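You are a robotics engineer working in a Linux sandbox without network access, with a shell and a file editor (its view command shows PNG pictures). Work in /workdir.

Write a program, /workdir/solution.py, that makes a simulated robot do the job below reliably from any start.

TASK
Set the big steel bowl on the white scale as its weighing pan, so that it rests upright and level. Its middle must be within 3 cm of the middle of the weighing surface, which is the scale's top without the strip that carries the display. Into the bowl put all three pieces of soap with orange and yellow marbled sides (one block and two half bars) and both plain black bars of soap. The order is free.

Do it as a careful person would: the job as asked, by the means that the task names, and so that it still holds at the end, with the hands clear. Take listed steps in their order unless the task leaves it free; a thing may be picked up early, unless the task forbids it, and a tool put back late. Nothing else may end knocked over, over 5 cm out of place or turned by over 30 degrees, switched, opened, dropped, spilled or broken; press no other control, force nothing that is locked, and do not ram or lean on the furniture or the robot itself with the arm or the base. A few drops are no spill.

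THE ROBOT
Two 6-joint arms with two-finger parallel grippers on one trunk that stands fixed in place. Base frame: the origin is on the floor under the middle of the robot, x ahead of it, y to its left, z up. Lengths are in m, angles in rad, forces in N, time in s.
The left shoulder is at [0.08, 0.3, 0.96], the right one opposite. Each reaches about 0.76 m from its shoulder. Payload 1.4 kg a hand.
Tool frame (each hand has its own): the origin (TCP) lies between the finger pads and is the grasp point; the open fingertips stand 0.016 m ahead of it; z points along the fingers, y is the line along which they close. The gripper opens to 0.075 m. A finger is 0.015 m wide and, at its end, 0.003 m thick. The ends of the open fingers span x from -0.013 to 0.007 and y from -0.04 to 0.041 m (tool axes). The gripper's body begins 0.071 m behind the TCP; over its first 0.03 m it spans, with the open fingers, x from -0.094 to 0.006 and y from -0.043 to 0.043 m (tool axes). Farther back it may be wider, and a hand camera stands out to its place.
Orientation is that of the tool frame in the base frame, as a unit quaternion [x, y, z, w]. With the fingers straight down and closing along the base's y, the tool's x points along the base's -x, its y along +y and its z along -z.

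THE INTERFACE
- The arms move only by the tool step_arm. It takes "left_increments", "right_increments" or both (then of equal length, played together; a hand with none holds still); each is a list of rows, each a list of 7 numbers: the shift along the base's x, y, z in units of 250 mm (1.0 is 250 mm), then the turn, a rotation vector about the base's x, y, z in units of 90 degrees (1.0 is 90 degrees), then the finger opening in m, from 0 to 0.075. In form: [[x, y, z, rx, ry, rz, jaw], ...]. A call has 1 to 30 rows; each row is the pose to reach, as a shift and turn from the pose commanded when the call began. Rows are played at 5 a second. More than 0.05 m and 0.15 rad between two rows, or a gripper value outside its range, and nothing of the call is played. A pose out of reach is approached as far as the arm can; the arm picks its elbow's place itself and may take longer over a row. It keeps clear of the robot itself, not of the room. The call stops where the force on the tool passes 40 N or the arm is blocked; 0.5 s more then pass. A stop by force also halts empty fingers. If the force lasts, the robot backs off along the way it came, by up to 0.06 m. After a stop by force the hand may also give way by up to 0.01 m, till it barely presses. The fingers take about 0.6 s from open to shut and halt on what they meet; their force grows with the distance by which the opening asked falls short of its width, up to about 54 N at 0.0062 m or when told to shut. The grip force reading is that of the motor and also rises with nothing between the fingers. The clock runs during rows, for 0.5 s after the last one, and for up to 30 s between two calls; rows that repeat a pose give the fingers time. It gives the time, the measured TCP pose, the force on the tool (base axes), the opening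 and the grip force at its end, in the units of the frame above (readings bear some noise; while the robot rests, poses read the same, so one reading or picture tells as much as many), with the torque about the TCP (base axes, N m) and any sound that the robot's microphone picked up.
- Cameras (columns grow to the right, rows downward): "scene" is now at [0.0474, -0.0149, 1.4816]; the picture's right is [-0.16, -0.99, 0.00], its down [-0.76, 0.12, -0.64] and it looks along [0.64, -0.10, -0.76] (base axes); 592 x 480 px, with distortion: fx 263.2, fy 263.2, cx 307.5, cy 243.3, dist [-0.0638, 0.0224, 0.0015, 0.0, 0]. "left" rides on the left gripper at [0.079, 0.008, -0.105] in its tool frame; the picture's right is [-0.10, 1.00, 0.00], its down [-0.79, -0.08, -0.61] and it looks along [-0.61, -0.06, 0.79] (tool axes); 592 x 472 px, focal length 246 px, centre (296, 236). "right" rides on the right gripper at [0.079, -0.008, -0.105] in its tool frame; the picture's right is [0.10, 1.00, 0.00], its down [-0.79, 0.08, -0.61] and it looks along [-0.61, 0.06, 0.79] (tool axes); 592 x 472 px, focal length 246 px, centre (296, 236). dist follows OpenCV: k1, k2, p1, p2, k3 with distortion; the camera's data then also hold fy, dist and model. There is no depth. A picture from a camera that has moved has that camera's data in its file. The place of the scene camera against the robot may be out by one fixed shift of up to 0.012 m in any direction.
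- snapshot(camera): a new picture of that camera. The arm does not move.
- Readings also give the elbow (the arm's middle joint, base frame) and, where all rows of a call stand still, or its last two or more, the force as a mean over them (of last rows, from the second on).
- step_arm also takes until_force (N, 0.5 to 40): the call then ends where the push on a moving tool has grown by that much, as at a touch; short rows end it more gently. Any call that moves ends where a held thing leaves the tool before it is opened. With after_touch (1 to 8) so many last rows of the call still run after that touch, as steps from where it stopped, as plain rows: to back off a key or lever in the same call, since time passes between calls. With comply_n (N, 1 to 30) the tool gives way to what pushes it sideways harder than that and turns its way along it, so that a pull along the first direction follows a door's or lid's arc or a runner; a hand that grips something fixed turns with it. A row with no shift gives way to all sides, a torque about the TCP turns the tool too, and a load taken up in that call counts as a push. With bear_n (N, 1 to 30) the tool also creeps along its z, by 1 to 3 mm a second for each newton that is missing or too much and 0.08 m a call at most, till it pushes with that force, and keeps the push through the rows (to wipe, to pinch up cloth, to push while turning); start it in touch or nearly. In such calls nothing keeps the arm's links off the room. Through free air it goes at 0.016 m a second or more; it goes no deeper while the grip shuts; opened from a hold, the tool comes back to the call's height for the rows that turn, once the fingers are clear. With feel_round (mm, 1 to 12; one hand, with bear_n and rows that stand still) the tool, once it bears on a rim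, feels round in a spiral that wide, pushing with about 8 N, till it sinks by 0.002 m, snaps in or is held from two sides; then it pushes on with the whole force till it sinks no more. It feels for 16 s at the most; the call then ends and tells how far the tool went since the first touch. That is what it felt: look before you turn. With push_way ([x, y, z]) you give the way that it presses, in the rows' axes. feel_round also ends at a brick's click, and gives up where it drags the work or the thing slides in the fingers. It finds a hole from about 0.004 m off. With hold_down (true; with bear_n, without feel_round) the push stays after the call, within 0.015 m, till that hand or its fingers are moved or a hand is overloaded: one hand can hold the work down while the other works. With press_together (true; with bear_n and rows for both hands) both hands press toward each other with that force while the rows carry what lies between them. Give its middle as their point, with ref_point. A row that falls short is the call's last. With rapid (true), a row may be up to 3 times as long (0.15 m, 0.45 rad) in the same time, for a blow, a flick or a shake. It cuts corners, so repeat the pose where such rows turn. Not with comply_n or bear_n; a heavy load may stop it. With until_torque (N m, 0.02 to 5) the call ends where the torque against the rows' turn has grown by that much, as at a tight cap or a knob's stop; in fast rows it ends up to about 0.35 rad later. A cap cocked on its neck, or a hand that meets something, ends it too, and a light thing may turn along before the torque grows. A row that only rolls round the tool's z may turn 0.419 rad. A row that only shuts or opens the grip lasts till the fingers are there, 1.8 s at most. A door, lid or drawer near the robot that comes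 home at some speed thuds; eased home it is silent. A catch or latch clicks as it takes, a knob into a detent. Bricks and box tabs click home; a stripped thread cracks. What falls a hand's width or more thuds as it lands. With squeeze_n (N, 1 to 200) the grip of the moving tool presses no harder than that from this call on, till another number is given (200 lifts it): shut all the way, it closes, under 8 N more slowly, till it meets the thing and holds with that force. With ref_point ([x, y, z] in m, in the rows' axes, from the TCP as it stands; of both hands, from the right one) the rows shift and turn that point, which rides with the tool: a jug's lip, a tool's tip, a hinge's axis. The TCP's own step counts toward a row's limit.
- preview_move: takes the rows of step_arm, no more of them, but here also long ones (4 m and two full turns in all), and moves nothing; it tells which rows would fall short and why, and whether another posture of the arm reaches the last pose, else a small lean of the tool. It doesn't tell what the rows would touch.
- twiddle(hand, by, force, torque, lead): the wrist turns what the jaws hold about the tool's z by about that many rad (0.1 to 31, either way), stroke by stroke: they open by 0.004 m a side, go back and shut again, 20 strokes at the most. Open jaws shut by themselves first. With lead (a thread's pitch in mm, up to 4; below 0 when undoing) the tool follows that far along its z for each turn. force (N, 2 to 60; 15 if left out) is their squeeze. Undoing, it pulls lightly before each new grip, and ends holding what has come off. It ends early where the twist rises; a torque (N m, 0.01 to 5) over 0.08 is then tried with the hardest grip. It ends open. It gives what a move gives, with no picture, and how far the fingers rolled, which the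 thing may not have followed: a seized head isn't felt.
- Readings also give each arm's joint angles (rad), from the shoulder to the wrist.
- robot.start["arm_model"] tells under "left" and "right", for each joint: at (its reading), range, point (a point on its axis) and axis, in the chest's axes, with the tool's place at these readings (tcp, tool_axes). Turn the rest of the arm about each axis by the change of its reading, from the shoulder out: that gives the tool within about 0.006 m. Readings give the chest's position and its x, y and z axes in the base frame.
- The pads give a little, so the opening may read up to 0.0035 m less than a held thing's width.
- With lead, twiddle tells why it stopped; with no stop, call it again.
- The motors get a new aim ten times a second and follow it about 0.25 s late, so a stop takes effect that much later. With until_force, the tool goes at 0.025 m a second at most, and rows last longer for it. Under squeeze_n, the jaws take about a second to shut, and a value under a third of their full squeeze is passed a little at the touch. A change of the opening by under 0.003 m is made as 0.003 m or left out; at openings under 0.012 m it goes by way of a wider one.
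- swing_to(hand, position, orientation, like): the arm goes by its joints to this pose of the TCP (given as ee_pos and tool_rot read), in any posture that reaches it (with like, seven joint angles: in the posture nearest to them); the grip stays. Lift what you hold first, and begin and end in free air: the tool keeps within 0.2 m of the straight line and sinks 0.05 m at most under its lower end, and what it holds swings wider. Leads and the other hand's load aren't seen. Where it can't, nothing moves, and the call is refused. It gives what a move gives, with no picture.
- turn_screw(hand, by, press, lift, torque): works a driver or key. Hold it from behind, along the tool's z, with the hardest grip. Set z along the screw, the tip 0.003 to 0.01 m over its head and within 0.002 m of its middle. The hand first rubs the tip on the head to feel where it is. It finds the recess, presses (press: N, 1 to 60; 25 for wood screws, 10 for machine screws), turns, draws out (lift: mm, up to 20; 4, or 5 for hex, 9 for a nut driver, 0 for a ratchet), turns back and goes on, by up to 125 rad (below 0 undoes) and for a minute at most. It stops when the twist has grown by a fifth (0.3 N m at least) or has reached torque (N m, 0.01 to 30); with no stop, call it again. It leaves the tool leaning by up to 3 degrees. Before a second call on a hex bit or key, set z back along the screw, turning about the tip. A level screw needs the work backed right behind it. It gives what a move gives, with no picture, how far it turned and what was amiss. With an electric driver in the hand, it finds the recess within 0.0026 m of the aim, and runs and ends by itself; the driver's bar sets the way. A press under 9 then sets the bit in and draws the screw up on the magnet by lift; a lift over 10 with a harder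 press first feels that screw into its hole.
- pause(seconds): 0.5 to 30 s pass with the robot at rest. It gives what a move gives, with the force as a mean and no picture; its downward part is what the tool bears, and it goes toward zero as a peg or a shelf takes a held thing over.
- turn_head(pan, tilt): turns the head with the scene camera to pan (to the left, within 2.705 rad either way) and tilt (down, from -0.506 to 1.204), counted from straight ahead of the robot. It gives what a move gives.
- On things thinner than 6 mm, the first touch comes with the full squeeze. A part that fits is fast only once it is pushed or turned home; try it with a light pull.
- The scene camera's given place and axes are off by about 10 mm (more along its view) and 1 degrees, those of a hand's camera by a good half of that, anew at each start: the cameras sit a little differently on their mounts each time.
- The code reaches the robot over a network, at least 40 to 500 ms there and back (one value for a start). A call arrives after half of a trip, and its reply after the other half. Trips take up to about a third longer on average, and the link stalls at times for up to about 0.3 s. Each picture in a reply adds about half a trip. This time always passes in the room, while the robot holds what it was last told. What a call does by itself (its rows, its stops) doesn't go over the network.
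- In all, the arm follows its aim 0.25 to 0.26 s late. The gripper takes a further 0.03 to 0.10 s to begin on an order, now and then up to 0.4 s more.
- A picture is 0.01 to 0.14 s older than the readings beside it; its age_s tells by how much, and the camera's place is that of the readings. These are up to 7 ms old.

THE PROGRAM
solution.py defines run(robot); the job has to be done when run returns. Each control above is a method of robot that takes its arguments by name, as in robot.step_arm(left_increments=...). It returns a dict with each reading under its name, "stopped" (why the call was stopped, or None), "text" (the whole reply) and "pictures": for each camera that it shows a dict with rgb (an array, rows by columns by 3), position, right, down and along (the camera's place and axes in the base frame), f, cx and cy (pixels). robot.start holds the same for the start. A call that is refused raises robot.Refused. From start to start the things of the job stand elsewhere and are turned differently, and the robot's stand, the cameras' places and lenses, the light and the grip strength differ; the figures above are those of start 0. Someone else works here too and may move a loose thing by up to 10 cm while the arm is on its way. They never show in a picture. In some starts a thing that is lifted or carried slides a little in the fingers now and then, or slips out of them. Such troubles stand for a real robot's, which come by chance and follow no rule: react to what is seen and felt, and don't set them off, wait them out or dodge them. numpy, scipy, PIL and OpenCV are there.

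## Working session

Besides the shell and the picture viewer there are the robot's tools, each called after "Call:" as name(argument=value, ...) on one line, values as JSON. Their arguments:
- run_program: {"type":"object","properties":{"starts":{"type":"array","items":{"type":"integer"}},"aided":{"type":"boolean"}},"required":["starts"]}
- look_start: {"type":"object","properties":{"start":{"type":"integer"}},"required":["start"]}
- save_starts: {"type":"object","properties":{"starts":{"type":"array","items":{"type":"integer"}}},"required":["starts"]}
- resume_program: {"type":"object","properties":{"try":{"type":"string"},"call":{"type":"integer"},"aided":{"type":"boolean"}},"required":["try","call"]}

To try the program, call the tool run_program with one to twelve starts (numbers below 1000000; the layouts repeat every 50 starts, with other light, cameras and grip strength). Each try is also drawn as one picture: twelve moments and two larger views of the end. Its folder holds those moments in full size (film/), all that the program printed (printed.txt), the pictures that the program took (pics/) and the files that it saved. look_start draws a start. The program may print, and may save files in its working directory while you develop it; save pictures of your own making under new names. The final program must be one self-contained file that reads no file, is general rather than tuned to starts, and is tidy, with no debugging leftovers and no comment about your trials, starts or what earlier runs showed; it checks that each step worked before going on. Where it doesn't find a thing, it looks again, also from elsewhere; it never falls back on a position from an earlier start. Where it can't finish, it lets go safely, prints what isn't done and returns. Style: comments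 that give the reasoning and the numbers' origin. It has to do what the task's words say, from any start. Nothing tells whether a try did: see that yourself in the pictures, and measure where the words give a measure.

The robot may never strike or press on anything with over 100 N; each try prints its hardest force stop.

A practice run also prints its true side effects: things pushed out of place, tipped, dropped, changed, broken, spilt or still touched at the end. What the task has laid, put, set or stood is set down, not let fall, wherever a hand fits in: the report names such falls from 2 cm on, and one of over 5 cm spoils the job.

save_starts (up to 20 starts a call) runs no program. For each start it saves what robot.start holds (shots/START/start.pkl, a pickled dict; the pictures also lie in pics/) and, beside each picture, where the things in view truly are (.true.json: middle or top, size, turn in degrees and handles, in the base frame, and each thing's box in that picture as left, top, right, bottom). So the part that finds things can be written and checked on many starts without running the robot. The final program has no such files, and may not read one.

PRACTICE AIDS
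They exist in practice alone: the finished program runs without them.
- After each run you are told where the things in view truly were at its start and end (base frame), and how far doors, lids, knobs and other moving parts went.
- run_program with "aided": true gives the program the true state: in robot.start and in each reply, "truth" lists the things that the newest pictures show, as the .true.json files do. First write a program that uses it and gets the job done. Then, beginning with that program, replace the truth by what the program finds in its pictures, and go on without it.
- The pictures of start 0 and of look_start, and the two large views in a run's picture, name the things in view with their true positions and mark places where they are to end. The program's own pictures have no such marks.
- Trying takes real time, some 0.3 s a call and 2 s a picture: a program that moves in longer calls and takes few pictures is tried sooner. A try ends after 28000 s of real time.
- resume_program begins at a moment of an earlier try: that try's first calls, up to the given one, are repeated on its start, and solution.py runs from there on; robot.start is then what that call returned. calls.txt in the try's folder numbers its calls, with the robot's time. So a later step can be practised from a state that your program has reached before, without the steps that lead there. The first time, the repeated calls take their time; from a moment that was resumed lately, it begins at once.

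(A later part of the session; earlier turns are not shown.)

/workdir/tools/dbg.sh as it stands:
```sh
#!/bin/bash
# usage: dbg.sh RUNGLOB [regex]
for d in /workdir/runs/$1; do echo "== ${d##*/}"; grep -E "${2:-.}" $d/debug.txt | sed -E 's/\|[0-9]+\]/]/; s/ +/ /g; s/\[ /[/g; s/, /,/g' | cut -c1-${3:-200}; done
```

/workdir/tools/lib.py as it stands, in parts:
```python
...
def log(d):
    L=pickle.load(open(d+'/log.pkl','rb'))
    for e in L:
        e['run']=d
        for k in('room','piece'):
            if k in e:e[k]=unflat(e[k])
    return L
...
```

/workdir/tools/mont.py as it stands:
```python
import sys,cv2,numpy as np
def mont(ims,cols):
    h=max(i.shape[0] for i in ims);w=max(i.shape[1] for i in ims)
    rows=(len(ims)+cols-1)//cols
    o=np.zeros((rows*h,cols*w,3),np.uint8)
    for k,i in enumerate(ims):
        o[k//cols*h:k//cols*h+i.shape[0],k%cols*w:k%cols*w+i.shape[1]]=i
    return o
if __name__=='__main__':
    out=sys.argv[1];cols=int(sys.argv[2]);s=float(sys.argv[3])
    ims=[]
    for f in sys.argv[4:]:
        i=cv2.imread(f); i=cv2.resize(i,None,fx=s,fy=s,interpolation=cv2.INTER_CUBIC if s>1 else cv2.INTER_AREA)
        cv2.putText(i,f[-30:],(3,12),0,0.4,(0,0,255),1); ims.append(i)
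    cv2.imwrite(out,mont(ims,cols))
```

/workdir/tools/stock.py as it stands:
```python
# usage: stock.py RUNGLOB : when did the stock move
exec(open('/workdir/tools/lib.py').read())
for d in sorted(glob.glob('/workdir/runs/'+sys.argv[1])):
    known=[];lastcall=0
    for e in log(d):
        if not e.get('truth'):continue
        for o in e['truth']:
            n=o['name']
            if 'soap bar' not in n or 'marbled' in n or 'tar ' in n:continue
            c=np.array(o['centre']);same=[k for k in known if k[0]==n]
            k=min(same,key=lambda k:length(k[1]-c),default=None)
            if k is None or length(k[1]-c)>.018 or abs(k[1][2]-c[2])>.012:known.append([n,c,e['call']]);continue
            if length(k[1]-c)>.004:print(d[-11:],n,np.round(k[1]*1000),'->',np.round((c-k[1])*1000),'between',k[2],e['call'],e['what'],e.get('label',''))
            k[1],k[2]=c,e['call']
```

Call:
run_program(starts=[73,74,75,76,77,78,79,80,114,125], aided=true)

```text
start 73: the program ran to its end; ended at 552 s after 300 calls; force stops 0; side effects: none; picture: runs/031_start73/film.png
truly, at the start (base frame, m): steel mixing bowl middle [0.578, -0.325, 0.922], turned 2.0 degrees; kitchen scale pan top [0.562, -0.08, 0.878], turned 90.0 degrees; marbled soap half bar middle [0.496, 0.21, 0.916], turned -90.0 degrees; marbled soap half bar middle [0.495, 0.209, 0.879], turned -90.0 degrees; marbled soap bar middle [0.489, 0.374, 0.904], turned -83.0 degrees; tar soap bar middle [0.54, 0.067, 0.9], turned -90.0 degrees; tar soap bar middle [0.536, 0.061, 0.873], turned -90.0 degrees; clay soap bar middle [0.558, 0.364, 0.893], turned -90.0 degrees; plain soap bar middle [0.577, 0.241, 0.873], turned -90.0 degrees; plain soap bar middle [0.577, 0.24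, 0.9], turned -90.0 degrees; clay soap bar middle [0.58, 0.364, 0.893], turned -90.0 degrees; plain soap bar middle [0.579, 0.223, 0.929], turned -90.0 degrees; rose soap bar middle [0.602, 0.365, 0.893], turned -90.0 degrees; rose soap bar middle [0.622, 0.364, 0.892], turned -90.0 degrees; sage soap bar middle [0.645, 0.26, 0.893], turned -90.0 degrees; rose soap bar middle [0.645, 0.364, 0.892], turned -90.0 degrees
truly, at the end (base frame, m): steel mixing bowl middle [0.558, -0.073, 0.94], turned 2.0 degrees; marbled soap half bar middle [0.584, -0.05, 0.91], turned 159.0 degrees; marbled soap half bar middle [0.539, -0.096, 0.908], turned 159.0 degrees; marbled soap bar middle [0.554, -0.069, 0.898], turned 50.0 degrees; tar soap bar middle [0.554, -0.069, 0.941], turned -53.0 degrees; tar soap bar middle [0.601, -0.032, 0.943], turned -44.0 degrees; clay soap bar middle [0.558, 0.364, 0.893], turned -90.0 degrees; clay soap bar middle [0.58, 0.364, 0.893], turned -90.0 degrees; rose soap bar middle [0.602, 0.365, 0.893], turned -90.0 degrees; rose soap bar middle [0.622, 0.364, 0.892], turned -90.0 degrees; plain soap bar middle [0.579, 0.224, 0.929], turned -90.0 degrees; plain soap bar middle [0.577, 0.24, 0.9], turned -90.0 degrees
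truly, parts that move: press lever turns from 0 (shut) to 90 (open) degrees: -0 at the start, -0 to -0 on the way, -0 at the end; press ram slides from 0 (shut) to 38 (open) mm: -0 at the start, -0 to -0 on the way, -0 at the end; kitchen scale tare button slides from 0 (shut) to 2 (open) mm: -0 at the start, -0 to -0 on the way, -0 at the end
The bowl stands on the scale with all five pieces of soap in it.

start 74: the program ran to its end; ended at 451 s after 285 calls; force stops 0; side effects: marbled soap bar was let fall 2 cm into its place; picture: runs/031_start74/film.png
truly, at the start (base frame, m): steel mixing bowl middle [0.619, -0.312, 0.922], turned -2.0 degrees; kitchen scale pan top [0.612, -0.08, 0.878], turned 90.0 degrees; marbled soap half bar middle [0.546, 0.21, 0.916], turned -90.0 degrees; marbled soap half bar middle [0.545, 0.209, 0.879], turned -90.0 degrees; marbled soap bar middle [0.547, 0.368, 0.904], turned 101.0 degrees; tar soap bar middle [0.59, 0.067, 0.9], turned -90.0 degrees; tar soap bar middle [0.586, 0.061, 0.873], turned -90.0 degrees; clay soap bar middle [0.608, 0.364, 0.893], turned -90.0 degrees; plain soap bar middle [0.627, 0.241, 0.873], turned -90.0 degrees; plain soap bar middle [0.627, 0.24, 0.9], turned -90.0 degrees; clay soap bar middle [0.63, 0.364, 0.893], turned -90.0 degrees; plain soap bar middle [0.629, 0.223, 0.929], turned -90.0 degrees; rose soap bar middle [0.652, 0.365, 0.893], turned -90.0 degrees; rose soap bar middle [0.672, 0.364, 0.892], turned -90.0 degrees; sage soap bar middle [0.695, 0.26, 0.893], turned -90.0 degrees; rose soap bar middle [0.695, 0.364, 0.892], turned -90.0 degrees
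truly, at the end (base frame, m): steel mixing bowl middle [0.591, -0.068, 0.94], turned 16.0 degrees; marbled soap half bar middle [0.575, -0.088, 0.903], turned 163.0 degrees; marbled soap half bar middle [0.615, -0.039, 0.928], turned 117.0 degrees; marbled soap bar middle [0.592, -0.058, 0.901], turned -125.0 degrees; tar soap bar middle [0.583, -0.065, 0.947], turned -45.0 degrees; tar soap bar middle [0.59, -0.045, 0.98], turned -37.0 degrees; clay soap bar middle [0.608, 0.364, 0.893], turned -90.0 degrees
truly, parts that move: press lever turns from 0 (shut) to 90 (open) degrees: -0 at the start, -0 to -0 on the way, -0 at the end; press ram slides from 0 (shut) to 38 (open) mm: -0 at the start, -0 to -0 on the way, -0 at the end; kitchen scale tare button slides from 0 (shut) to 2 (open) mm: -0 at the start, -0 to -0 on the way, -0 at the end
Looking again, because the bowl is not where it was seen.
The bowl stands on the scale with all five pieces of soap in it.

start 75: the program ran to its end; ended at 596 s after 314 calls; force stops 0; side effects: none; picture: runs/031_start75/film.png
truly, at the start (base frame, m): steel mixing bowl middle [0.528, -0.408, 0.922], turned -171.0 degrees; kitchen scale pan top [0.512, -0.08, 0.878], turned 90.0 degrees; marbled soap half bar middle [0.446, 0.21, 0.916], turned -90.0 degrees; marbled soap half bar middle [0.445, 0.209, 0.879], turned -90.0 degrees; marbled soap bar middle [0.436, 0.316, 0.904], turned 135.0 degrees; tar soap bar middle [0.49, 0.067, 0.9], turned -90.0 degrees; tar soap bar middle [0.486, 0.061, 0.873], turned -90.0 degrees; clay soap bar middle [0.508, 0.364, 0.893], turned -90.0 degrees; plain soap bar middle [0.527, 0.241, 0.873], turned -90.0 degrees; plain soap bar middle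 [0.527, 0.24, 0.9], turned -90.0 degrees; clay soap bar middle [0.53, 0.364, 0.893], turned -90.0 degrees; plain soap bar middle [0.529, 0.223, 0.929], turned -90.0 degrees; rose soap bar middle [0.552, 0.365, 0.893], turned -90.0 degrees; rose soap bar middle [0.572, 0.364, 0.892], turned -90.0 degrees; sage soap bar middle [0.595, 0.26, 0.893], turned -90.0 degrees; rose soap bar middle [0.595, 0.364, 0.892], turned -90.0 degrees
truly, at the end (base frame, m): steel mixing bowl middle [0.512, -0.075, 0.94], turned -170.0 degrees; marbled soap half bar middle [0.523, -0.054, 0.9], turned 169.0 degrees; marbled soap half bar middle [0.485, -0.11, 0.917], turned 163.0 degrees; marbled soap bar middle [0.501, -0.077, 0.904], turned -121.0 degrees; tar soap bar middle [0.507, -0.067, 0.937], turned -43.0 degrees; tar soap bar middle [0.544, -0.03, 0.939], turned -39.0 degrees; clay soap bar middle [0.508, 0.364, 0.893], turned -90.0 degrees; clay soap bar middle [0.53, 0.364, 0.893], turned -90.0 degrees; rose soap bar middle [0.552, 0.365, 0.893], turned -90.0 degrees; plain soap bar middle [0.514, 0.262, 0.929], turned -96.0 degrees; rose soap bar middle [0.572, 0.364, 0.892], turned -90.0 degrees; rose soap bar middle [0.595, 0.364, 0.892], turned -90.0 degrees; plain soap bar middle [0.527, 0.242, 0.9], turned -90.0 degrees; plain soap bar middle [0.527, 0.242, 0.873], turned -90.0 degrees; rose soap bar middle [0.621, 0.365, 0.893], turned -90.0 degrees
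truly, parts that move: press lever turns from 0 (shut) to 90 (open) degrees: -0 at the start, -0 to -0 on the way, -0 at the end; press ram slides from 0 (shut) to 38 (open) mm: -0 at the start, -0 to -0 on the way, -0 at the end; kitchen scale tare button slides from 0 (shut) to 2 (open) mm: -0 at the start, -0 to -0 on the way, -0 at the end
Looking again, because the marbled half bar is not where it was seen.
Looking again, because the load slipped out of the fingers.
Looking again, because something is in the hand's way.
The bowl stands on the scale with all five pieces of soap in it.

start 76: the program ran to its end; ended at 540 s after 316 calls; force stops 0; side effects: none; picture: runs/031_start76/film.png
truly, at the start (base frame, m): steel mixing bowl middle [0.64, -0.26, 0.922], turned -90.0 degrees; kitchen scale pan top [0.612, -0.03, 0.878], turned 90.0 degrees; marbled soap half bar middle [0.546, 0.26, 0.916], turned -90.0 degrees; marbled soap half bar middle [0.545, 0.259, 0.879], turned -90.0 degrees; marbled soap bar middle [0.546, 0.368, 0.904], turned 145.0 degrees; tar soap bar middle [0.59, 0.117, 0.9], turned -90.0 degrees; tar soap bar middle [0.586, 0.111, 0.873], turned -90.0 degrees; plain soap bar middle [0.627, 0.291, 0.873], turned -90.0 degrees; plain soap bar middle [0.627, 0.29, 0.9], turned -90.0 degrees; plain soap bar middle [0.629, 0.273, 0.929], turned -90.0 degrees; clay soap bar middle [0.608, 0.414, 0.893], turned -90.0 degrees; clay soap bar middle [0.63, 0.414, 0.893], turned -90.0 degrees; rose soap bar middle [0.652, 0.415, 0.893], turned -90.0 degrees; rose soap bar middle [0.672, 0.414, 0.892], turned -90.0 degrees; sage soap bar middle [0.695, 0.31, 0.893], turned -90.0 degrees; charcoal soap bar middle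 [0.679, 0.199, 0.893], turned -90.0 degrees
truly, at the end (base frame, m): steel mixing bowl middle [0.597, -0.028, 0.94], turned -85.0 degrees; marbled soap half bar middle [0.612, -0.001, 0.902], turned 131.0 degrees; marbled soap half bar middle [0.577, -0.061, 0.911], turned 154.0 degrees; marbled soap bar middle [0.589, -0.03, 0.904], turned -137.0 degrees; tar soap bar middle [0.602, -0.016, 0.935], turned -11.0 degrees; tar soap bar middle [0.59, -0.02, 0.964], turned -26.0 degrees; clay soap bar middle [0.608, 0.414, 0.893], turned -90.0 degrees
truly, parts that move: press lever turns from 0 (shut) to 90 (open) degrees: -0 at the start, -0 to -0 on the way, -0 at the end; press ram slides from 0 (shut) to 38 (open) mm: -0 at the start, -0 to -0 on the way, -0 at the end; kitchen scale tare button slides from 0 (shut) to 2 (open) mm: -0 at the start, -0 to -0 on the way, -0 at the end
The bowl stands on the scale with all five pieces of soap in it.

start 77: the program ran to its end; ended at 610 s after 337 calls; force stops 0; side effects: none; picture: runs/031_start77/film.png
truly, at the start (base frame, m): steel mixing bowl middle [0.59, -0.31, 0.922], turned -90.0 degrees; kitchen scale pan top [0.562, -0.08, 0.878], turned 90.0 degrees; marbled soap half bar middle [0.496, 0.21, 0.916], turned -90.0 degrees; marbled soap half bar middle [0.495, 0.209, 0.879], turned -90.0 degrees; marbled soap bar middle [0.487, 0.336, 0.904], turned -80.0 degrees; tar soap bar middle [0.54, 0.067, 0.9], turned -90.0 degrees; tar soap bar middle [0.536, 0.061, 0.873], turned -90.0 degrees; clay soap bar middle [0.558, 0.364, 0.893], turned -90.0 degrees; plain soap bar middle [0.577, 0.241, 0.873], turned -90.0 degrees; plain soap bar middle [0.577, 0.24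, 0.9], turned -90.0 degrees; clay soap bar middle [0.58, 0.364, 0.893], turned -90.0 degrees; plain soap bar middle [0.579, 0.223, 0.929], turned -90.0 degrees; rose soap bar middle [0.602, 0.365, 0.893], turned -90.0 degrees; rose soap bar middle [0.622, 0.364, 0.892], turned -90.0 degrees; sage soap bar middle [0.645, 0.26, 0.893], turned -90.0 degrees; rose soap bar middle [0.645, 0.364, 0.892], turned -90.0 degrees
truly, at the end (base frame, m): steel mixing bowl middle [0.556, -0.069, 0.94], turned -84.0 degrees; marbled soap half bar middle [0.535, -0.095, 0.91], turned 163.0 degrees; marbled soap bar middle [0.553, -0.071, 0.898], turned 55.0 degrees; tar soap bar middle [0.542, -0.043, 0.934], turned -35.0 degrees; tar soap bar middle [0.553, -0.03, 0.962], turned -42.0 degrees; clay soap bar middle [0.558, 0.364, 0.893], turned -90.0 degrees; clay soap bar middle [0.58, 0.364, 0.893], turned -90.0 degrees; rose soap bar middle [0.602, 0.365, 0.893], turned -90.0 degrees
truly, parts that move: press lever turns from 0 (shut) to 90 (open) degrees: -0 at the start, -0 to -0 on the way, -0 at the end; press ram slides from 0 (shut) to 38 (open) mm: -0 at the start, -0 to -0 on the way, -0 at the end; kitchen scale tare button slides from 0 (shut) to 2 (open) mm: -0 at the start, -0 to -0 on the way, -0 at the end
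Looking again, because the fingers shut to 0 mm instead of 14 mm.
Looking again, because the load slipped out of the fingers.
The bowl stands on the scale with all five pieces of soap in it.

start 78: the program ran to its end; ended at 501 s after 299 calls; force stops 0; side effects: none; picture: runs/031_start78/film.png
truly, at the start (base frame, m): steel mixing bowl middle [0.592, -0.334, 0.922], turned -92.0 degrees; kitchen scale pan top [0.562, -0.03, 0.878], turned 90.0 degrees; marbled soap half bar middle [0.496, 0.26, 0.916], turned -90.0 degrees; marbled soap half bar middle [0.495, 0.259, 0.879], turned -90.0 degrees; marbled soap bar middle [0.493, 0.428, 0.904], turned -83.0 degrees; tar soap bar middle [0.54, 0.117, 0.9], turned -90.0 degrees; tar soap bar middle [0.536, 0.111, 0.873], turned -90.0 degrees; plain soap bar middle [0.577, 0.291, 0.873], turned -90.0 degrees; plain soap bar middle [0.577, 0.29, 0.9], turned -90.0 degrees; clay soap bar middle [0.558, 0.414, 0.893], turned -90.0 degrees; plain soap bar middle [0.579, 0.273, 0.929], turned -90.0 degrees; clay soap bar middle [0.58, 0.414, 0.893], turned -90.0 degrees; rose soap bar middle [0.602, 0.415, 0.893], turned -90.0 degrees; rose soap bar middle [0.622, 0.414, 0.892], turned -90.0 degrees; sage soap bar middle [0.645, 0.31, 0.893], turned -90.0 degrees; charcoal soap bar middle [0.629, 0.199, 0.893], turned -90.0 degrees
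truly, at the end (base frame, m): steel mixing bowl middle [0.561, -0.025, 0.94], turned -90.0 degrees; marbled soap half bar middle [0.546, -0.039, 0.9], turned 149.0 degrees; marbled soap half bar middle [0.593, 0.027, 0.921], turned 148.0 degrees; marbled soap bar middle [0.572, -0.015, 0.898], turned 40.0 degrees; tar soap bar middle [0.558, -0.018, 0.931], turned -41.0 degrees; tar soap bar middle [0.559, -0.003, 0.958], turned -15.0 degrees; clay soap bar middle [0.558, 0.414, 0.893], turned -90.0 degrees; clay soap bar middle [0.58, 0.414, 0.893], turned -90.0 degrees; rose soap bar middle [0.602, 0.415, 0.893], turned -90.0 degrees; plain soap bar middle [0.579, 0.274, 0.929], turned -90.0 degrees; plain soap bar middle [0.577, 0.291, 0.9], turned -90.0 degrees; rose soap bar middle [0.622, 0.414, 0.892], turned -90.0 degrees; plain soap bar middle [0.577, 0.292, 0.873], turned -90.0 degrees; rose soap bar middle [0.645, 0.414, 0.892], turned -90.0 degrees
truly, parts that move: press lever turns from 0 (shut) to 90 (open) degrees: -0 at the start, -0 to -0 on the way, -0 at the end; press ram slides from 0 (shut) to 38 (open) mm: -0 at the start, -0 to -0 on the way, -0 at the end; kitchen scale tare button slides from 0 (shut) to 2 (open) mm: -0 at the start, -0 to -0 on the way, -0 at the end
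Looking again, because the bowl is not where it was seen.
The bowl stands on the scale with all five pieces of soap in it.

start 79: the program ran to its end; ended at 468 s after 284 calls; force stops 0; side effects: none; picture: runs/031_start79/film.png
truly, at the start (base frame, m): steel mixing bowl middle [0.576, -0.436, 0.922], turned 173.0 degrees; kitchen scale pan top [0.562, -0.13, 0.878], turned 90.0 degrees; marbled soap half bar middle [0.496, 0.16, 0.916], turned -90.0 degrees; marbled soap half bar middle [0.495, 0.159, 0.879], turned -90.0 degrees; marbled soap bar middle [0.488, 0.274, 0.904], turned -53.0 degrees; tar soap bar middle [0.54, 0.017, 0.9], turned -90.0 degrees; tar soap bar middle [0.536, 0.011, 0.873], turned -90.0 degrees; clay soap bar middle [0.558, 0.314, 0.893], turned -90.0 degrees; clay soap bar middle [0.58, 0.314, 0.893], turned -90.0 degrees; plain soap bar middle [0.577, 0.191, 0.873], turned -90.0 degrees; plain soap bar middle [0.577, 0.19, 0.9], turned -90.0 degrees; rose soap bar middle [0.602, 0.315, 0.893], turned -90.0 degrees; plain soap bar middle [0.579, 0.173, 0.929], turned -90.0 degrees; rose soap bar middle [0.622, 0.314, 0.892], turned -90.0 degrees; kitchen scale middle [0.58, -0.13, 0.869], turned 90.0 degrees; rose soap bar middle [0.645, 0.314, 0.892], turned -90.0 degrees
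truly, at the end (base frame, m): steel mixing bowl middle [0.556, -0.127, 0.94], turned 173.0 degrees; marbled soap half bar middle [0.572, -0.111, 0.902], turned 155.0 degrees; marbled soap half bar middle [0.534, -0.158, 0.911], turned 153.0 degrees; tar soap bar middle [0.587, -0.098, 0.931], turned -45.0 degrees; tar soap bar middle [0.518, -0.128, 0.939], turned -46.0 degrees; clay soap bar middle [0.558, 0.314, 0.893], turned -90.0 degrees; clay soap bar middle [0.58, 0.314, 0.893], turned -90.0 degrees; rose soap bar middle [0.602, 0.315, 0.893], turned -90.0 degrees
truly, parts that move: kitchen scale tare button slides from 0 (shut) to 2 (open) mm: -0 at the start, -0 to -0 on the way, -0 at the end; press lever turns from 0 (shut) to 90 (open) degrees: -0 at the start, -0 to -0 on the way, -0 at the end; press ram slides from 0 (shut) to 38 (open) mm: -0 at the start, -0 to -0 on the way, -0 at the end
The bowl stands on the scale with all five pieces of soap in it.

start 80: the program ran to its end; ended at 477 s after 281 calls; force stops 0; side effects: none; picture: runs/031_start80/film.png
truly, at the start (base frame, m): steel mixing bowl middle [0.59, -0.36, 0.922], turned -90.0 degrees; kitchen scale pan top [0.562, -0.13, 0.878], turned 90.0 degrees; marbled soap half bar middle [0.496, 0.16, 0.916], turned -90.0 degrees; marbled soap half bar middle [0.495, 0.159, 0.879], turned -90.0 degrees; marbled soap bar middle [0.49, 0.334, 0.904], turned 180.0 degrees; tar soap bar middle [0.54, 0.017, 0.9], turned -90.0 degrees; tar soap bar middle [0.536, 0.011, 0.873], turned -90.0 degrees; clay soap bar middle [0.558, 0.314, 0.893], turned -90.0 degrees; clay soap bar middle [0.58, 0.314, 0.893], turned -90.0 degrees; plain soap bar middle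 [0.577, 0.191, 0.873], turned -90.0 degrees; plain soap bar middle [0.577, 0.19, 0.9], turned -90.0 degrees; rose soap bar middle [0.602, 0.315, 0.893], turned -90.0 degrees; plain soap bar middle [0.579, 0.173, 0.929], turned -90.0 degrees; rose soap bar middle [0.622, 0.314, 0.892], turned -90.0 degrees; kitchen scale middle [0.58, -0.13, 0.869], turned 90.0 degrees; rose soap bar middle [0.645, 0.314, 0.892], turned -90.0 degrees
truly, at the end (base frame, m): steel mixing bowl middle [0.555, -0.123, 0.94], turned -92.0 degrees; marbled soap half bar middle [0.54, -0.136, 0.9], turned 149.0 degrees; marbled soap half bar middle [0.58, -0.092, 0.915], turned 152.0 degrees; marbled soap bar middle [0.566, -0.114, 0.902], turned 41.0 degrees; tar soap bar middle [0.548, -0.128, 0.935], turned -43.0 degrees; tar soap bar middle [0.556, -0.104, 0.965], turned -42.0 degrees; clay soap bar middle [0.558, 0.314, 0.893], turned -90.0 degrees; clay soap bar middle [0.58, 0.314, 0.893], turned -90.0 degrees
truly, parts that move: kitchen scale tare button slides from 0 (shut) to 2 (open) mm: -0 at the start, -0 to -0 on the way, -0 at the end; press lever turns from 0 (shut) to 90 (open) degrees: -0 at the start, -0 to -0 on the way, -0 at the end; press ram slides from 0 (shut) to 38 (open) mm: -0 at the start, -0 to -0 on the way, -0 at the end
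The bowl stands on the scale with all five pieces of soap in it.

start 114: the program ran to its end; ended at 644 s after 301 calls; force stops 0; side effects: none; picture: runs/031_start114/film.png
truly, at the start (base frame, m): steel mixing bowl middle [0.524, -0.376, 0.922], turned -8.0 degrees; kitchen scale pan top [0.512, -0.03, 0.878], turned 90.0 degrees; marbled soap half bar middle [0.446, 0.26, 0.916], turned -90.0 degrees; marbled soap half bar middle [0.445, 0.259, 0.879], turned -90.0 degrees; marbled soap bar middle [0.438, 0.412, 0.904], turned -83.0 degrees; tar soap bar middle [0.49, 0.117, 0.9], turned -90.0 degrees; tar soap bar middle [0.486, 0.111, 0.873], turned -90.0 degrees; plain soap bar middle [0.527, 0.291, 0.873], turned -90.0 degrees; plain soap bar middle [0.527, 0.29, 0.9], turned -90.0 degrees; plain soap bar middle [0.529, 0.273, 0.929], turned -90.0 degrees; clay soap bar middle [0.508, 0.414, 0.893], turned -90.0 degrees; clay soap bar middle [0.53, 0.414, 0.893], turned -90.0 degrees; rose soap bar middle [0.552, 0.415, 0.893], turned -90.0 degrees; sage soap bar middle [0.595, 0.31, 0.893], turned -90.0 degrees; rose soap bar middle [0.572, 0.414, 0.892], turned -90.0 degrees; charcoal soap bar middle [0.579, 0.199, 0.893], turned -90.0 degrees
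truly, at the end (base frame, m): steel mixing bowl middle [0.517, -0.032, 0.94], turned -7.0 degrees; marbled soap half bar middle [0.513, 0.024, 0.921], turned 168.0 degrees; marbled soap half bar middle [0.5, -0.052, 0.906], turned 164.0 degrees; marbled soap bar middle [0.52, -0.029, 0.898], turned 55.0 degrees; tar soap bar middle [0.513, -0.031, 0.936], turned -38.0 degrees; tar soap bar middle [0.565, 0.001, 0.941], turned -53.0 degrees; clay soap bar middle [0.508, 0.414, 0.893], turned -90.0 degrees; clay soap bar middle [0.53, 0.414, 0.893], turned -90.0 degrees; rose soap bar middle [0.552, 0.415, 0.893], turned -90.0 degrees; rose soap bar middle [0.572, 0.414, 0.892], turned -90.0 degrees; plain soap bar middle [0.529, 0.273, 0.929], turned -90.0 degrees; plain soap bar middle [0.527, 0.29, 0.9], turned -90.0 degrees; rose soap bar middle [0.595, 0.414, 0.892], turned -90.0 degrees; plain soap bar middle [0.527, 0.291, 0.873], turned -90.0 degrees; rose soap bar middle [0.621, 0.415, 0.893], turned -90.0 degrees; sage soap bar middle [0.595, 0.31, 0.893], turned -90.0 degrees
truly, parts that move: kitchen scale tare button slides from 0 (shut) to 2 (open) mm: -0 at the start, -0 to -0 on the way, -0 at the end; press ram slides from 0 (shut) to 38 (open) mm: -0 at the start, -0 to -0 on the way, -0 at the end; press lever turns from 0 (shut) to 90 (open) degrees: -0 at the start, -0 to -0 on the way, -0 at the end
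Looking again, because the load slipped out of the fingers.
Looking again, because the marbled half bar is not where it was seen.
The bowl stands on the scale with all five pieces of soap in it.

start 125: the program ran to its end; ended at 442 s after 260 calls; force stops 0; side effects: none; picture: runs/031_start125/film.png
truly, at the start (base frame, m): steel mixing bowl middle [0.528, -0.408, 0.922], turned -171.0 degrees; kitchen scale pan top [0.512, -0.08, 0.878], turned 90.0 degrees; marbled soap half bar middle [0.446, 0.21, 0.916], turned -90.0 degrees; marbled soap half bar middle [0.445, 0.209, 0.879], turned -90.0 degrees; marbled soap bar middle [0.436, 0.316, 0.904], turned 135.0 degrees; tar soap bar middle [0.49, 0.067, 0.9], turned -90.0 degrees; tar soap bar middle [0.486, 0.061, 0.873], turned -90.0 degrees; clay soap bar middle [0.508, 0.364, 0.893], turned -90.0 degrees; plain soap bar middle [0.527, 0.241, 0.873], turned -90.0 degrees; plain soap bar middle [0.527, 0.24, 0.9], turned -90.0 degrees; clay soap bar middle [0.53, 0.364, 0.893], turned -90.0 degrees; plain soap bar middle [0.529, 0.223, 0.929], turned -90.0 degrees; rose soap bar middle [0.552, 0.365, 0.893], turned -90.0 degrees; rose soap bar middle [0.572, 0.364, 0.892], turned -90.0 degrees; sage soap bar middle [0.595, 0.26, 0.893], turned -90.0 degrees; rose soap bar middle [0.595, 0.364, 0.892], turned -90.0 degrees
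truly, at the end (base frame, m): steel mixing bowl middle [0.512, -0.076, 0.94], turned -170.0 degrees; marbled soap half bar middle [0.492, -0.093, 0.902], turned 150.0 degrees; marbled soap half bar middle [0.532, -0.051, 0.908], turned 152.0 degrees; marbled soap bar middle [0.51, -0.071, 0.904], turned -138.0 degrees; tar soap bar middle [0.485, -0.078, 0.939], turned -34.0 degrees; tar soap bar middle [0.541, -0.028, 0.937], turned -43.0 degrees; clay soap bar middle [0.508, 0.364, 0.893], turned -90.0 degrees; clay soap bar middle [0.53, 0.364, 0.893], turned -90.0 degrees; rose soap bar middle [0.552, 0.365, 0.893], turned -90.0 degrees; rose soap bar middle [0.572, 0.364, 0.892], turned -90.0 degrees; rose soap bar middle [0.595, 0.364, 0.892], turned -90.0 degrees; plain soap bar middle [0.529, 0.223, 0.929], turned -90.0 degrees; plain soap bar middle [0.527, 0.24, 0.9], turned -90.0 degrees; rose soap bar middle [0.621, 0.365, 0.893], turned -90.0 degrees; plain soap bar middle [0.527, 0.241, 0.873], turned -90.0 degrees; desk fan vanes middle [0.689, 0.68, 1.125], turned to 0.0 degrees (shut 0.0, open 180.0)
truly, parts that move: kitchen scale tare button slides from 0 (shut) to 2 (open) mm: -0 at the start, -0 to -0 on the way, -0 at the end; press ram slides from 0 (shut) to 38 (open) mm: -0 at the start, -0 to -0 on the way, -0 at the end; press lever turns from 0 (shut) to 90 (open) degrees: -0 at the start, -0 to -0 on the way, -0 at the end; desk fan vanes turns from 0 (shut) to 180 (open) degrees: 0 at the start, 0 to 0 on the way, 0 at the end
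The bowl stands on the scale with all five pieces of soap in it.
```

```bash
cd /workdir && python tools/stock.py "031*"; tools/dbg.sh 031_start75 "." 250 | sed -n '/SURVEY pile 1/,/SURVEY pile 3/p' | cut -c1-250
```

```text
031_start74 plain soap bar [629. 223. 929.] -> [0. 5. 0.] between 260 265 sight_bowl 
[87] SURVEY pile 1 bowl [2 5 0] half[-66,290,879]71/37 half[-66,290,916]71/37 lack[-22,147,874]92/27 lack[-22,147,900]92/27
[87] GRIP marbled half bar rel [-8 -24 4] p[425 186 920] head 69 tilt 40 bank -7 w 22 50 at [-66 290 916] 71 0.0 back [-0.246 -0.338 0.908] cost 0.055
[90] piece 0.75[-2 -6 4]-2 err [-12 1 1] [0.7 -1. -0.2]
[92] piece 0.77[-2 -3 1]0 err [-11 1 1] [0.6 -1.1 -0.2]
[94] piece 0.80[-1 -3 1]0 err [-11 2 1] [0.5 -1.2 -0.3]
[97] took 22
[98] peek took ('mar',[447,210,917],-93.0,8)
[98] lift [12 0 40] from edge 58
[99] move miss [3 -1 5] lead [1 0 0] slack 24
[99] LAY p[-14 56 63] head -47 tilt 35 bank 9 mid [5 40 57] back [-0.219 0.155 0.963] cost 0.062
[103] bowl 0.49[-1 1 1]1 err [-13 -3 0] [0.2 -0.8 0.3]
[118] feel 11 lags 0 2 5 8 9 8 10 11 11 11 10 12 15 side [5 -3 2] above plan 0 range 19
[119] peek release ('mar',[11,35,39],155.0,22) believed [9 36 59] bowl ([512,-75,940],-170.0,0)
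[121] peek released ('mar',[11,30,29],165.0,8)
[122] move miss [0 0 8] lead [-1 0 9] slack 38
[123] move miss [0 0 -10] lead [-1 0 0] slack 14
[127] SURVEY pile 2 bowl [2 5 0] lack[-22,147,874]92/27 lack[-22,147,900]92/27 half[-65,290,878]71/37
[127] GRIP marbled half bar rel [-8 -24 5] p[426 186 883] head 71 tilt 38 bank -6 w 22 50 at [-65 290 878] 71 0.0 back [-0.223 -0.359 0.906] cost 0.057
[130] piece 0.73[22 55 0]-1 0.48[25 40 11]-1 err [-12 -1 1] [0.4 -1. -0.2]
[130] SETBACK the marbled half bar is not where it was seen ['transfer','pick','sight_piece','accept'] [[410,166,970],[252,-500,1105]]
[135] SURVEY pile 2 bowl [2 5 0] lack[-22,147,874]92/27 lack[-22,147,900]92/27 half[-42,348,878]70/37
[135] truth steb[512,-75,940](-170,0) marh[523,-55,900](169,1) marh[468,267,879](-90,0) marb[502,-78,904](-121,90) tarr[490,67,900](-90,0) tarr[486,61,873](-90,0)
[135] GRIP marbled half bar rel [-8 -24 5] p[448 245 883] head 70 tilt 40 bank -3 w 22 50 at [-42 348 878] 70 0.0 back [-0.19 -0.382 0.904] cost 0.064
[138] piece 0.97[-2 0 -3]0 0.97[2 4 -3]0 0.94[-2 -6 -15]-1/7 err [-12 0 4] [0.1 -0.9 -0.4]
[140] piece 0.97[1 1 1]0 err [-13 -1 3] [0.2 -1.1 -0.7]
[142] piece 1.00[1 4 1]0 err [-13 -3 2] [0.2 -1.2 -0.5]
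[145] took 21
[146] peek took ('mar',[468,267,880],-90.0,4)
[146] lift [-12 0 40] from edge 59
[148] LAY p[-57 -18 61] head -17 tilt 36 bank -16 mid [-34 -25 55] back [-0.223 0.166 0.961] cost 0.066
[151] bowl 0.50[-4 -1 4]-2 err [-12 -1 0] [-0.2 -1. -0. ]
[153] bowl 0.52[0 0 1]-1 err [-12 -2 -1] [-0.2 -0.9 0. ]
[172] feel 11 lags 2 3 2 3 3 3 3 3 4 5 6 7 8 9 11 13 side [5 -9 3] above plan -11 range 22
[173] peek release ('mar',[-30,-39,50],-178.0,19) believed [-26 -39 49] bowl ([512,-75,940],-170.0,0)
[175] peek released ('mar',[-29,-37,42],173.0,28)
[183] SURVEY pile 3 bowl [2 6 0] lack[-21,147,874]92/27 lack[-21,147,900]92/27
```

```bash
cd /workdir && tools/dbg.sh 031_start74 "SETBACK|SURVEY|station|LAY|feel|peek rel|peek took|miss" 200 | cut -c1-170
```

```text
== 031_start74
[4] SURVEY pan [612 -83 878] yaw -0.0 front -116 pile 0 bowl [10 -236 -18] lack[-20,145,874]92/27 lack[-20,145,900]92/27 half[-64,290,879]73/37 half[-64,290,916]73/37 ed 
[8] SETBACK the bowl is not where it was seen ['set_bowl','sight_bowl','accept'] [[248,499,1099],[585,-449,1032]]
[12] SURVEY pile 0 bowl [13 -335 -18] lack[-20,145,874]93/27 lack[-20,145,900]93/27 half[-64,290,879]73/37 half[-64,290,916]73/37 ed b[-60,450,904]33/88
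[25] peek took ('ste',[624,-410,926],-6.0,5)
[28] move miss [-1 -1 5] lead [14 2 28] slack 47
[40] feel 15 lags 5 1 1 3 3 4 5 9 12 17 side [7 3 0]
[44] station True [-6 1 0] goal [-14 0 0] [('steel mixing b',[600,-72,945],15.0,6)]
[47] move miss [-1 0 7] lead [12 11 33] slack 72
[58] feel 14 lags 4 1 3 1 2 2 4 8 12 16 side [5 5 0]
[61] station True [-17 4 0] goal [-14 0 0] [('steel mixing b',[589,-70,945],15.0,7)]
[62] peek release ('ste',[589,-70,945],15.0,7)
[64] peek released ('ste',[591,-67,940],16.0,0)
[68] SURVEY pile 0 bowl [-17 13 0] lack[-20,146,874]92/27 lack[-20,146,900]92/27 half[-64,290,879]73/37 half[-64,290,916]73/37 ed b[-60,450,904]33/88
[82] peek took ('mar',[548,369,905],100.0,0)
[84] move miss [1 -2 7] lead [4 -2 16] slack 15
[84] LAY p[-33 25 65] head -35 tilt 41 bank 0 mid [-13 11 58] back [-0.341 0.241 0.909] cost 0.073
[108] feel 0 lags 1 -1 -1 -2 -6 -2 -1 -1 0 0 -2 -4 side [-3 1 -2] above plan -14 range 13
[109] peek release ('mar',[-10,10,47],-109.0,81) believed [-10 7 45] bowl ([591,-67,940],16.0,0)
[111] peek released ('mar',[-3,5,23],-123.0,90)
[112] move miss [-1 1 11] lead [0 1 13] slack 22
[113] move miss [-1 1 -10] lead [-1 1 3] slack 11
[117] SURVEY pile 1 bowl [-17 13 0] lack[-20,146,874]92/27 lack[-20,146,900]92/27 half[-64,290,879]74/37 half[-64,290,916]74/37
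[134] peek took ('mar',[549,208,917],-95.0,9)
[135] move miss [3 -1 6] lead [2 2 0] slack 24
[135] LAY p[-52 -29 72] head -13 tilt 43 bank -27 mid [-28 -31 65] back [-0.321 0.284 0.904] cost 0.079
[155] feel 0 lags -3 -1 3 2 0 3 1 1 -1 0 -2 -2 side [0 0 0] above plan -15 range 16
[156] peek release ('mar',[-25,-37,54],-172.0,28) believed [-25 -36 51] bowl ([591,-67,940],16.0,0)
[158] peek released ('mar',[-23,-40,39],-179.0,26)
[159] move miss [-3 4 5] lead [-2 1 5] slack 20
[160] move miss [1 2 5] lead [-1 3 10] slack 12
[164] SURVEY pile 2 bowl [-17 13 0] lack[-20,146,874]92/27 lack[-20,146,900]92/27 half[-64,290,878]72/37
[180] peek took ('mar',[546,210,881],-89.0,9)
[181] move miss [2 0 6] lead [2 1 3] slack 25
[181] LAY p[17 55 71] head -67 tilt 41 bank 38 mid [29 35 58] back [-0.461 0.176 0.87 ] cost 0.076
[198] feel 11 lags 2 4 1 1 2 4 7 9 12 side [9 -4 6] above plan 12 range 18
[199] peek release ('mar',[26,33,73],124.0,45) believed [30 35 73] bowl ([591,-67,940],16.0,0)
[201] peek released ('mar',[29,37,57],125.0,42)
[202] move miss [-3 -1 4] lead [-2 -2 9] slack 14
[207] SURVEY pile 3 bowl [-17 13 0] lack[-20,146,874]92/27 lack[-20,146,900]92/27
[220] peek took ('tar',[593,69,900],-83.0,0)
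[222] LAY p[-31 26 82] head -39 tilt 49 bank -0 mid [-11 4 70] back [-0.335 0.275 0.901] cost 0.071
[239] feel 9 lags 0 -4 -2 -2 -1 1 1 3 2 5 7 side [5 -4 3] above plan 1 range 22
[240] peek release ('tar',[-4,5,76],-42.0,1) believed [-6 0 76] bowl ([591,-68,940],16.0,0)
[242] peek released ('tar',[-8,3,69],-45.0,16)
[243] move miss [-1 1 11] lead [0 0 13] slack 45
[248] SURVEY pile 4 bowl [-16 11 0] lack[-23,142,874]91/27
[260] peek took ('tar',[589,60,874],-83.0,1)
[262] LAY p[-16 40 88] head -37 tilt 47 bank 1 mid [2 21 79] back [-0.352 0.254 0.901] cost 0.080
[276] feel 10 lags 0 -2 -5 -1 1 4 6 9 side [8 -4 4] above plan 22 range 29
[277] peek release ('tar',[5,26,105],-37.0,1) believed [2 21 106] bowl ([591,-68,940],16.0,0)
[279] peek released ('tar',[-1,23,102],-37.0,16)
[280] move miss [0 0 10] lead [-1 0 10] slack 27
[285] SURVEY pile 5 bowl [-16 11 0] 
```

```bash
cd /workdir && tools/dbg.sh 031_start75 "." 250 | sed -n '/^.183. SURVEY pile 3/,$p' | cut -c1-250; cat tools/stock.py; cat tools/show.py | head -40
```

```text
[183] SURVEY pile 3 bowl [2 6 0] lack[-21,147,874]92/27 lack[-21,147,900]92/27
[183] GRIP black bar rel [-1 25 12] p[476 92 912] head -77 tilt 44 bank 1 w 58 75 at [-21 147 900] 92 0.0 back [-0.1 0.396 0.913] cost 0.066
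[187] piece 0.87[2 1 -1]-3 err [-14 -2 0] [0.3 -0.8 0. ]
[189] piece 0.82[0 1 -1]0 err [-14 -3 1] [0.4 -0.7 0.1]
[191] piece 0.75[-1 -1 0]0 err [-13 -2 0] [0.4 -0.7 0.2]
[194] took 60
[195] peek took ('tar',[494,67,901],-82.0,0)
[195] lift [0 40 40] from edge 91
[197] LAY p[-35 26 73] head -41 tilt 43 bank 0 mid [-21 7 61] back [-0.189 0.162 0.969] cost 0.062
[200] bowl 0.50[-2 0 1]2 err [-12 -2 0] [-0.2 -0.7 0.3]
[214] feel 12 lags 0 0 0 -1 0 -1 -1 0 4 5 9 11 side [8 -4 2] above plan 1 range 20
[215] peek release ('tar',[-6,6,65],-43.0,1) believed [-13 3 65] bowl ([511,-75,940],-170.0,0)
[217] peek released ('tar',[-4,8,59],-42.0,11)
[218] move miss [2 0 10] lead [-1 -1 10] slack 63
[223] SURVEY pile 4 bowl [2 5 0] lack[-23,142,874]91/27
[223] GRIP black bar rel [-1 23 9] p[474 85 883] head -79 tilt 44 bank 2 w 58 75 at [-23 142 874] 91 0.0 back [-0.093 0.266 0.959] cost 0.103
[227] piece 0.86[-1 -5 -5]-2 0.42[-15 -7 -9]0 err [-11 0 0] [0.4 -0.5 0.2]
[230] piece 0.95[1 -5 -1]0 err [-11 2 0] [0.4 -0.5 0.3]
[232] piece 0.93[1 -3 -1]0 err [-12 2 0] [0.4 -0.5 0.3]
[235] took 58
[236] peek took ('tar',[488,63,874],-83.0,1)
[236] lift [0 36 40] from edge 90
[238] move miss [1 -1 6] lead [5 -3 15] slack 73
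[238] LAY p[8 43 96] head -42 tilt 43 bank -0 mid [22 26 87] back [-0.248 0.22 0.943] cost 0.087
[239] !! stopped in row 6 (left hand): the held thing left the tool; the commanded pose is now the measured one ['stopped in row 6 (left hand): the held thing left the tool; the commanded pose is now the measured one']
[239] SETBACK the load slipped out of the fingers ['transfer','lay','travel','_dropplay','play'] [[474,149,1003],[252,-500,1105]]
[243] SURVEY pile 4 bowl [2 5 0] lack[-23,206,874]103/27
[243] truth steb[511,-75,940](-170,0) marh[523,-54,900](169,1) marh[485,-110,917](163,32) marb[501,-77,904](-121,90) tarr[507,-67,937](-42,11) tarr[486,125,875](-76,2)
[243] GRIP black bar rel [-6 24 11] p[470 151 884] head -76 tilt 40 bank 4 w 58 75 at [-23 206 874] 103 0.0 back [0.01 -0.339 0.941] cost 0.098
[247] piece 1.05[-2 -8 -5]2 1.05[1 -7 -5]0 1.01[-2 -9 -20]2 err [-14 4 3] [0.2 -0.5 0.8]
[247] GRIP black bar rel [-7 24 9] p[466 150 883] head -75 tilt 40 bank 2 w 58 75 at [-26 205 874] 105 0.0 back [0.066 -0.383 0.921] cost 0.097
[249] piece 1.02[1 -4 -3]0 err [-14 6 4] [0.2 -0.7 0.7]
[251] piece 0.95[0 0 0]0 err [-14 6 4] [0.2 -0.6 0.6]
[253] piece 0.89[1 1 1]1 err [-16 5 3] [0.3 -0.5 0.4]
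[258] move miss [-7 0 -6] lead [-26 21 -28] slack 85
[258] SETBACK something is in the hand's way ['transfer','pick','approach'] [[475,143,904],[252,-500,1105]]
[262] SURVEY pile 4 bowl [2 5 0] lack[-23,207,874]104/27
[262] truth steb[511,-75,940](-170,0) marh[523,-54,900](169,1) marh[485,-110,917](163,32) marb[501,-77,904](-121,90) tarr[507,-67,937](-42,11) tarr[486,125,875](-75,2)
[262] GRIP black bar rel [-6 24 9] p[469 151 883] head -75 tilt 40 bank 3 w 58 75 at [-23 207 874] 104 0.0 back [0.056 -0.408 0.911] cost 0.098
[266] piece 1.06[-4 -7 -7]1 1.06[0 -5 -7]1 1.06[0 -7 -7]3 err [-15 2 2] [0.7 -0.3 0.4]
[266] GRIP black bar rel [-7 24 10] p[464 149 884] head -74 tilt 40 bank 2 w 58 75 at [-27 204 874] 105 0.0 back [-0.05 0.058 0.997] cost 0.098
[268] piece 1.06[2 -3 -3]0 err [-16 2 3] [0.7 -0.4 0.2]
[271] piece 0.97[1 -4 -3]0 err [-16 3 3] [1.2 -0.3 -0.1]
[273] piece 0.91[1 -2 1]0 err [-17 4 2] [1. -0.1 -0. ]
[276] took 58
[277] peek took ('tar',[486,125,875],-75.0,2)
[277] lift [-24 12 40] from edge 62
[279] move miss [3 -1 5] lead [4 -1 10] slack 79
[279] LAY p[-4 45 97] head -27 tilt 40 bank -0 mid [18 34 87] back [-0.399 0.206 0.894] cost 0.087
[282] bowl 0.52[-6 2 3]-2 err [-12 -2 1] [0.4 -0.6 0.2]
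[285] bowl 0.50[0 1 1]1 err [-12 -3 0] [0.3 -0.7 0.2]
[304] feel 12 lags 0 0 -1 0 0 0 -1 -1 0 3 5 7 9 12 side [10 -7 6] above plan -11 range 24
[305] peek release ('tar',[27,27,85],-28.0,4) believed [33 25 85] bowl ([512,-75,940],-170.0,0)
[307] peek released ('tar',[-5,8,59],-43.0,10)
[314] SURVEY pile 5 bowl [2 5 0] 
[314] truth steb[512,-75,940](-170,0) marh[523,-54,900](169,1) marh[485,-110,917](163,33) marb[501,-77,904](-121,90) tarr[507,-67,937](-43,10) tarr[544,-30,939](-39,56)
[314] END cpu 163
# usage: stock.py RUNGLOB : when did the stock move
exec(open('/workdir/tools/lib.py').read())
for d in sorted(glob.glob('/workdir/runs/'+sys.argv[1])):
    known=[];lastcall=0
    for e in log(d):
        if not e.get('truth'):continue
        for o in e['truth']:
            n=o['name']
            if 'soap bar' not in n or 'marbled' in n or 'tar ' in n:continue
            c=np.array(o['centre']);same=[k for k in known if k[0]==n]
            k=min(same,key=lambda k:length(k[1]-c),default=None)
            if k is None or length(k[1]-c)>.018 or abs(k[1][2]-c[2])>.012:known.append([n,c,e['call']]);continue
            if length(k[1]-c)>.004:print(d[-11:],n,np.round(k[1]*1000),'->',np.round((c-k[1])*1000),'between',k[2],e['call'],e['what'],e.get('label',''))
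            k[1],k[2]=c,e['call']
exec(open('/workdir/tools/lib.py').read())
L=[e for d in sorted(glob.glob('/workdir/runs/'+sys.argv[1])) for e in log(d)]
L=[e for e in L if eval(sys.argv[2],dict(e,w=e['what'],l=e.get('label')))] if len(sys.argv)>2 else L
if len(sys.argv)>3:L=eval('L['+sys.argv[3]+']')
cols=int(sys.argv[4]) if len(sys.argv)>4 else 4;s=min(1,1500/cols/592)
cv2.imwrite('/workdir/view/a.png',mont([cv2.resize(picture(e),None,fx=s,fy=s,interpolation=cv2.INTER_AREA) for e in L],cols));print(len(L))
```

```bash
cd /workdir && sed -n 240,280p runs/031_start75/calls.txt | cut -c1-160; python - <<'E'
exec(open('/workdir/tools/lib.py').read())
L=log('/workdir/runs/031_start75')
for e in L:
    if e['call']>236 and e['call']<280 and e.get('truth'):
        print(e['call'],e['what'],[(np.round(np.array(o['centre'])*1000).astype(int).tolist(),o['yaw']) for o in e['truth'] if 'plain' in o['name']], e.get('pose') and np.round(e['pose'][0]*1000))
E
python tools/show.py 031_start75 "242<call<279" ":" 4
```

```text
240 434.5 s step_arm
241 441.7 s step_arm
242 442.9 s turn_head
243 443.0 s snapshot
244 460.8 s step_arm
245 468.1 s step_arm
246 469.2 s step_arm
247 469.3 s snapshot
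248 480.6 s step_arm
249 480.8 s snapshot
250 482.8 s step_arm
251 482.9 s snapshot
252 485.0 s step_arm
253 485.1 s snapshot
254 486.8 s step_arm
255 487.9 s step_arm
256 488.9 s step_arm
257 490.0 s step_arm
258 490.9 s step_arm
259 493.1 s step_arm
260 500.3 s step_arm
261 501.4 s turn_head
262 501.6 s snapshot
263 518.9 s step_arm
264 526.3 s step_arm
265 527.5 s step_arm
266 527.7 s snapshot
267 538.7 s step_arm
268 538.8 s snapshot
269 540.5 s step_arm
270 541.3 s step_arm
271 541.5 s snapshot
272 543.3 s step_arm
273 543.5 s snapshot
274 545.1 s step_arm
275 546.2 s step_arm
276 548.0 s step_arm
277 548.2 s snapshot
278 550.0 s step_arm
279 551.0 s step_arm
280 557.8 s step_arm
243 survey [([527, 240, 900], -90.0), ([531, 223, 929], -91.0), ([527, 241, 873], -90.0)] None
247 sight_piece [([531, 223, 929], -91.0), ([527, 240, 900], -90.0), ([527, 241, 873], -90.0)] [471. 134. 978.]
249 sight_piece [([531, 223, 929], -91.0), ([527, 240, 900], -90.0), ([527, 241, 873], -90.0)] [470. 129. 971.]
251 sight_piece [([531, 223, 929], -91.0), ([527, 240, 900], -90.0), ([527, 241, 873], -90.0)] [471. 126. 942.]
253 sight_piece [([531, 223, 929], -91.0), ([527, 240, 900], -90.0), ([527, 241, 873], -90.0)] [467. 135. 912.]
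262 survey [([514, 262, 929], -96.0), ([527, 242, 900], -90.0), ([527, 242, 873], -90.0)] None
266 sight_piece [([527, 242, 900], -90.0), ([514, 262, 929], -96.0), ([527, 242, 873], -90.0)] [473. 129. 973.]
268 sight_piece [([514, 262, 929], -96.0), ([527, 242, 900], -90.0), ([527, 242, 873], -90.0)] [463. 152. 971.]
271 sight_piece [([527, 242, 900], -90.0), ([514, 262, 929], -96.0), ([527, 242, 873], -90.0)] [460. 152. 946.]
273 sight_piece [([527, 242, 900], -90.0), ([527, 242, 873], -90.0), ([514, 262, 929], -96.0)] [463. 152. 919.]
277 peek [([527, 242, 873], -90.0), ([527, 242, 900], -90.0), ([514, 262, 929], -96.0)] [464. 148. 883.]
11
```

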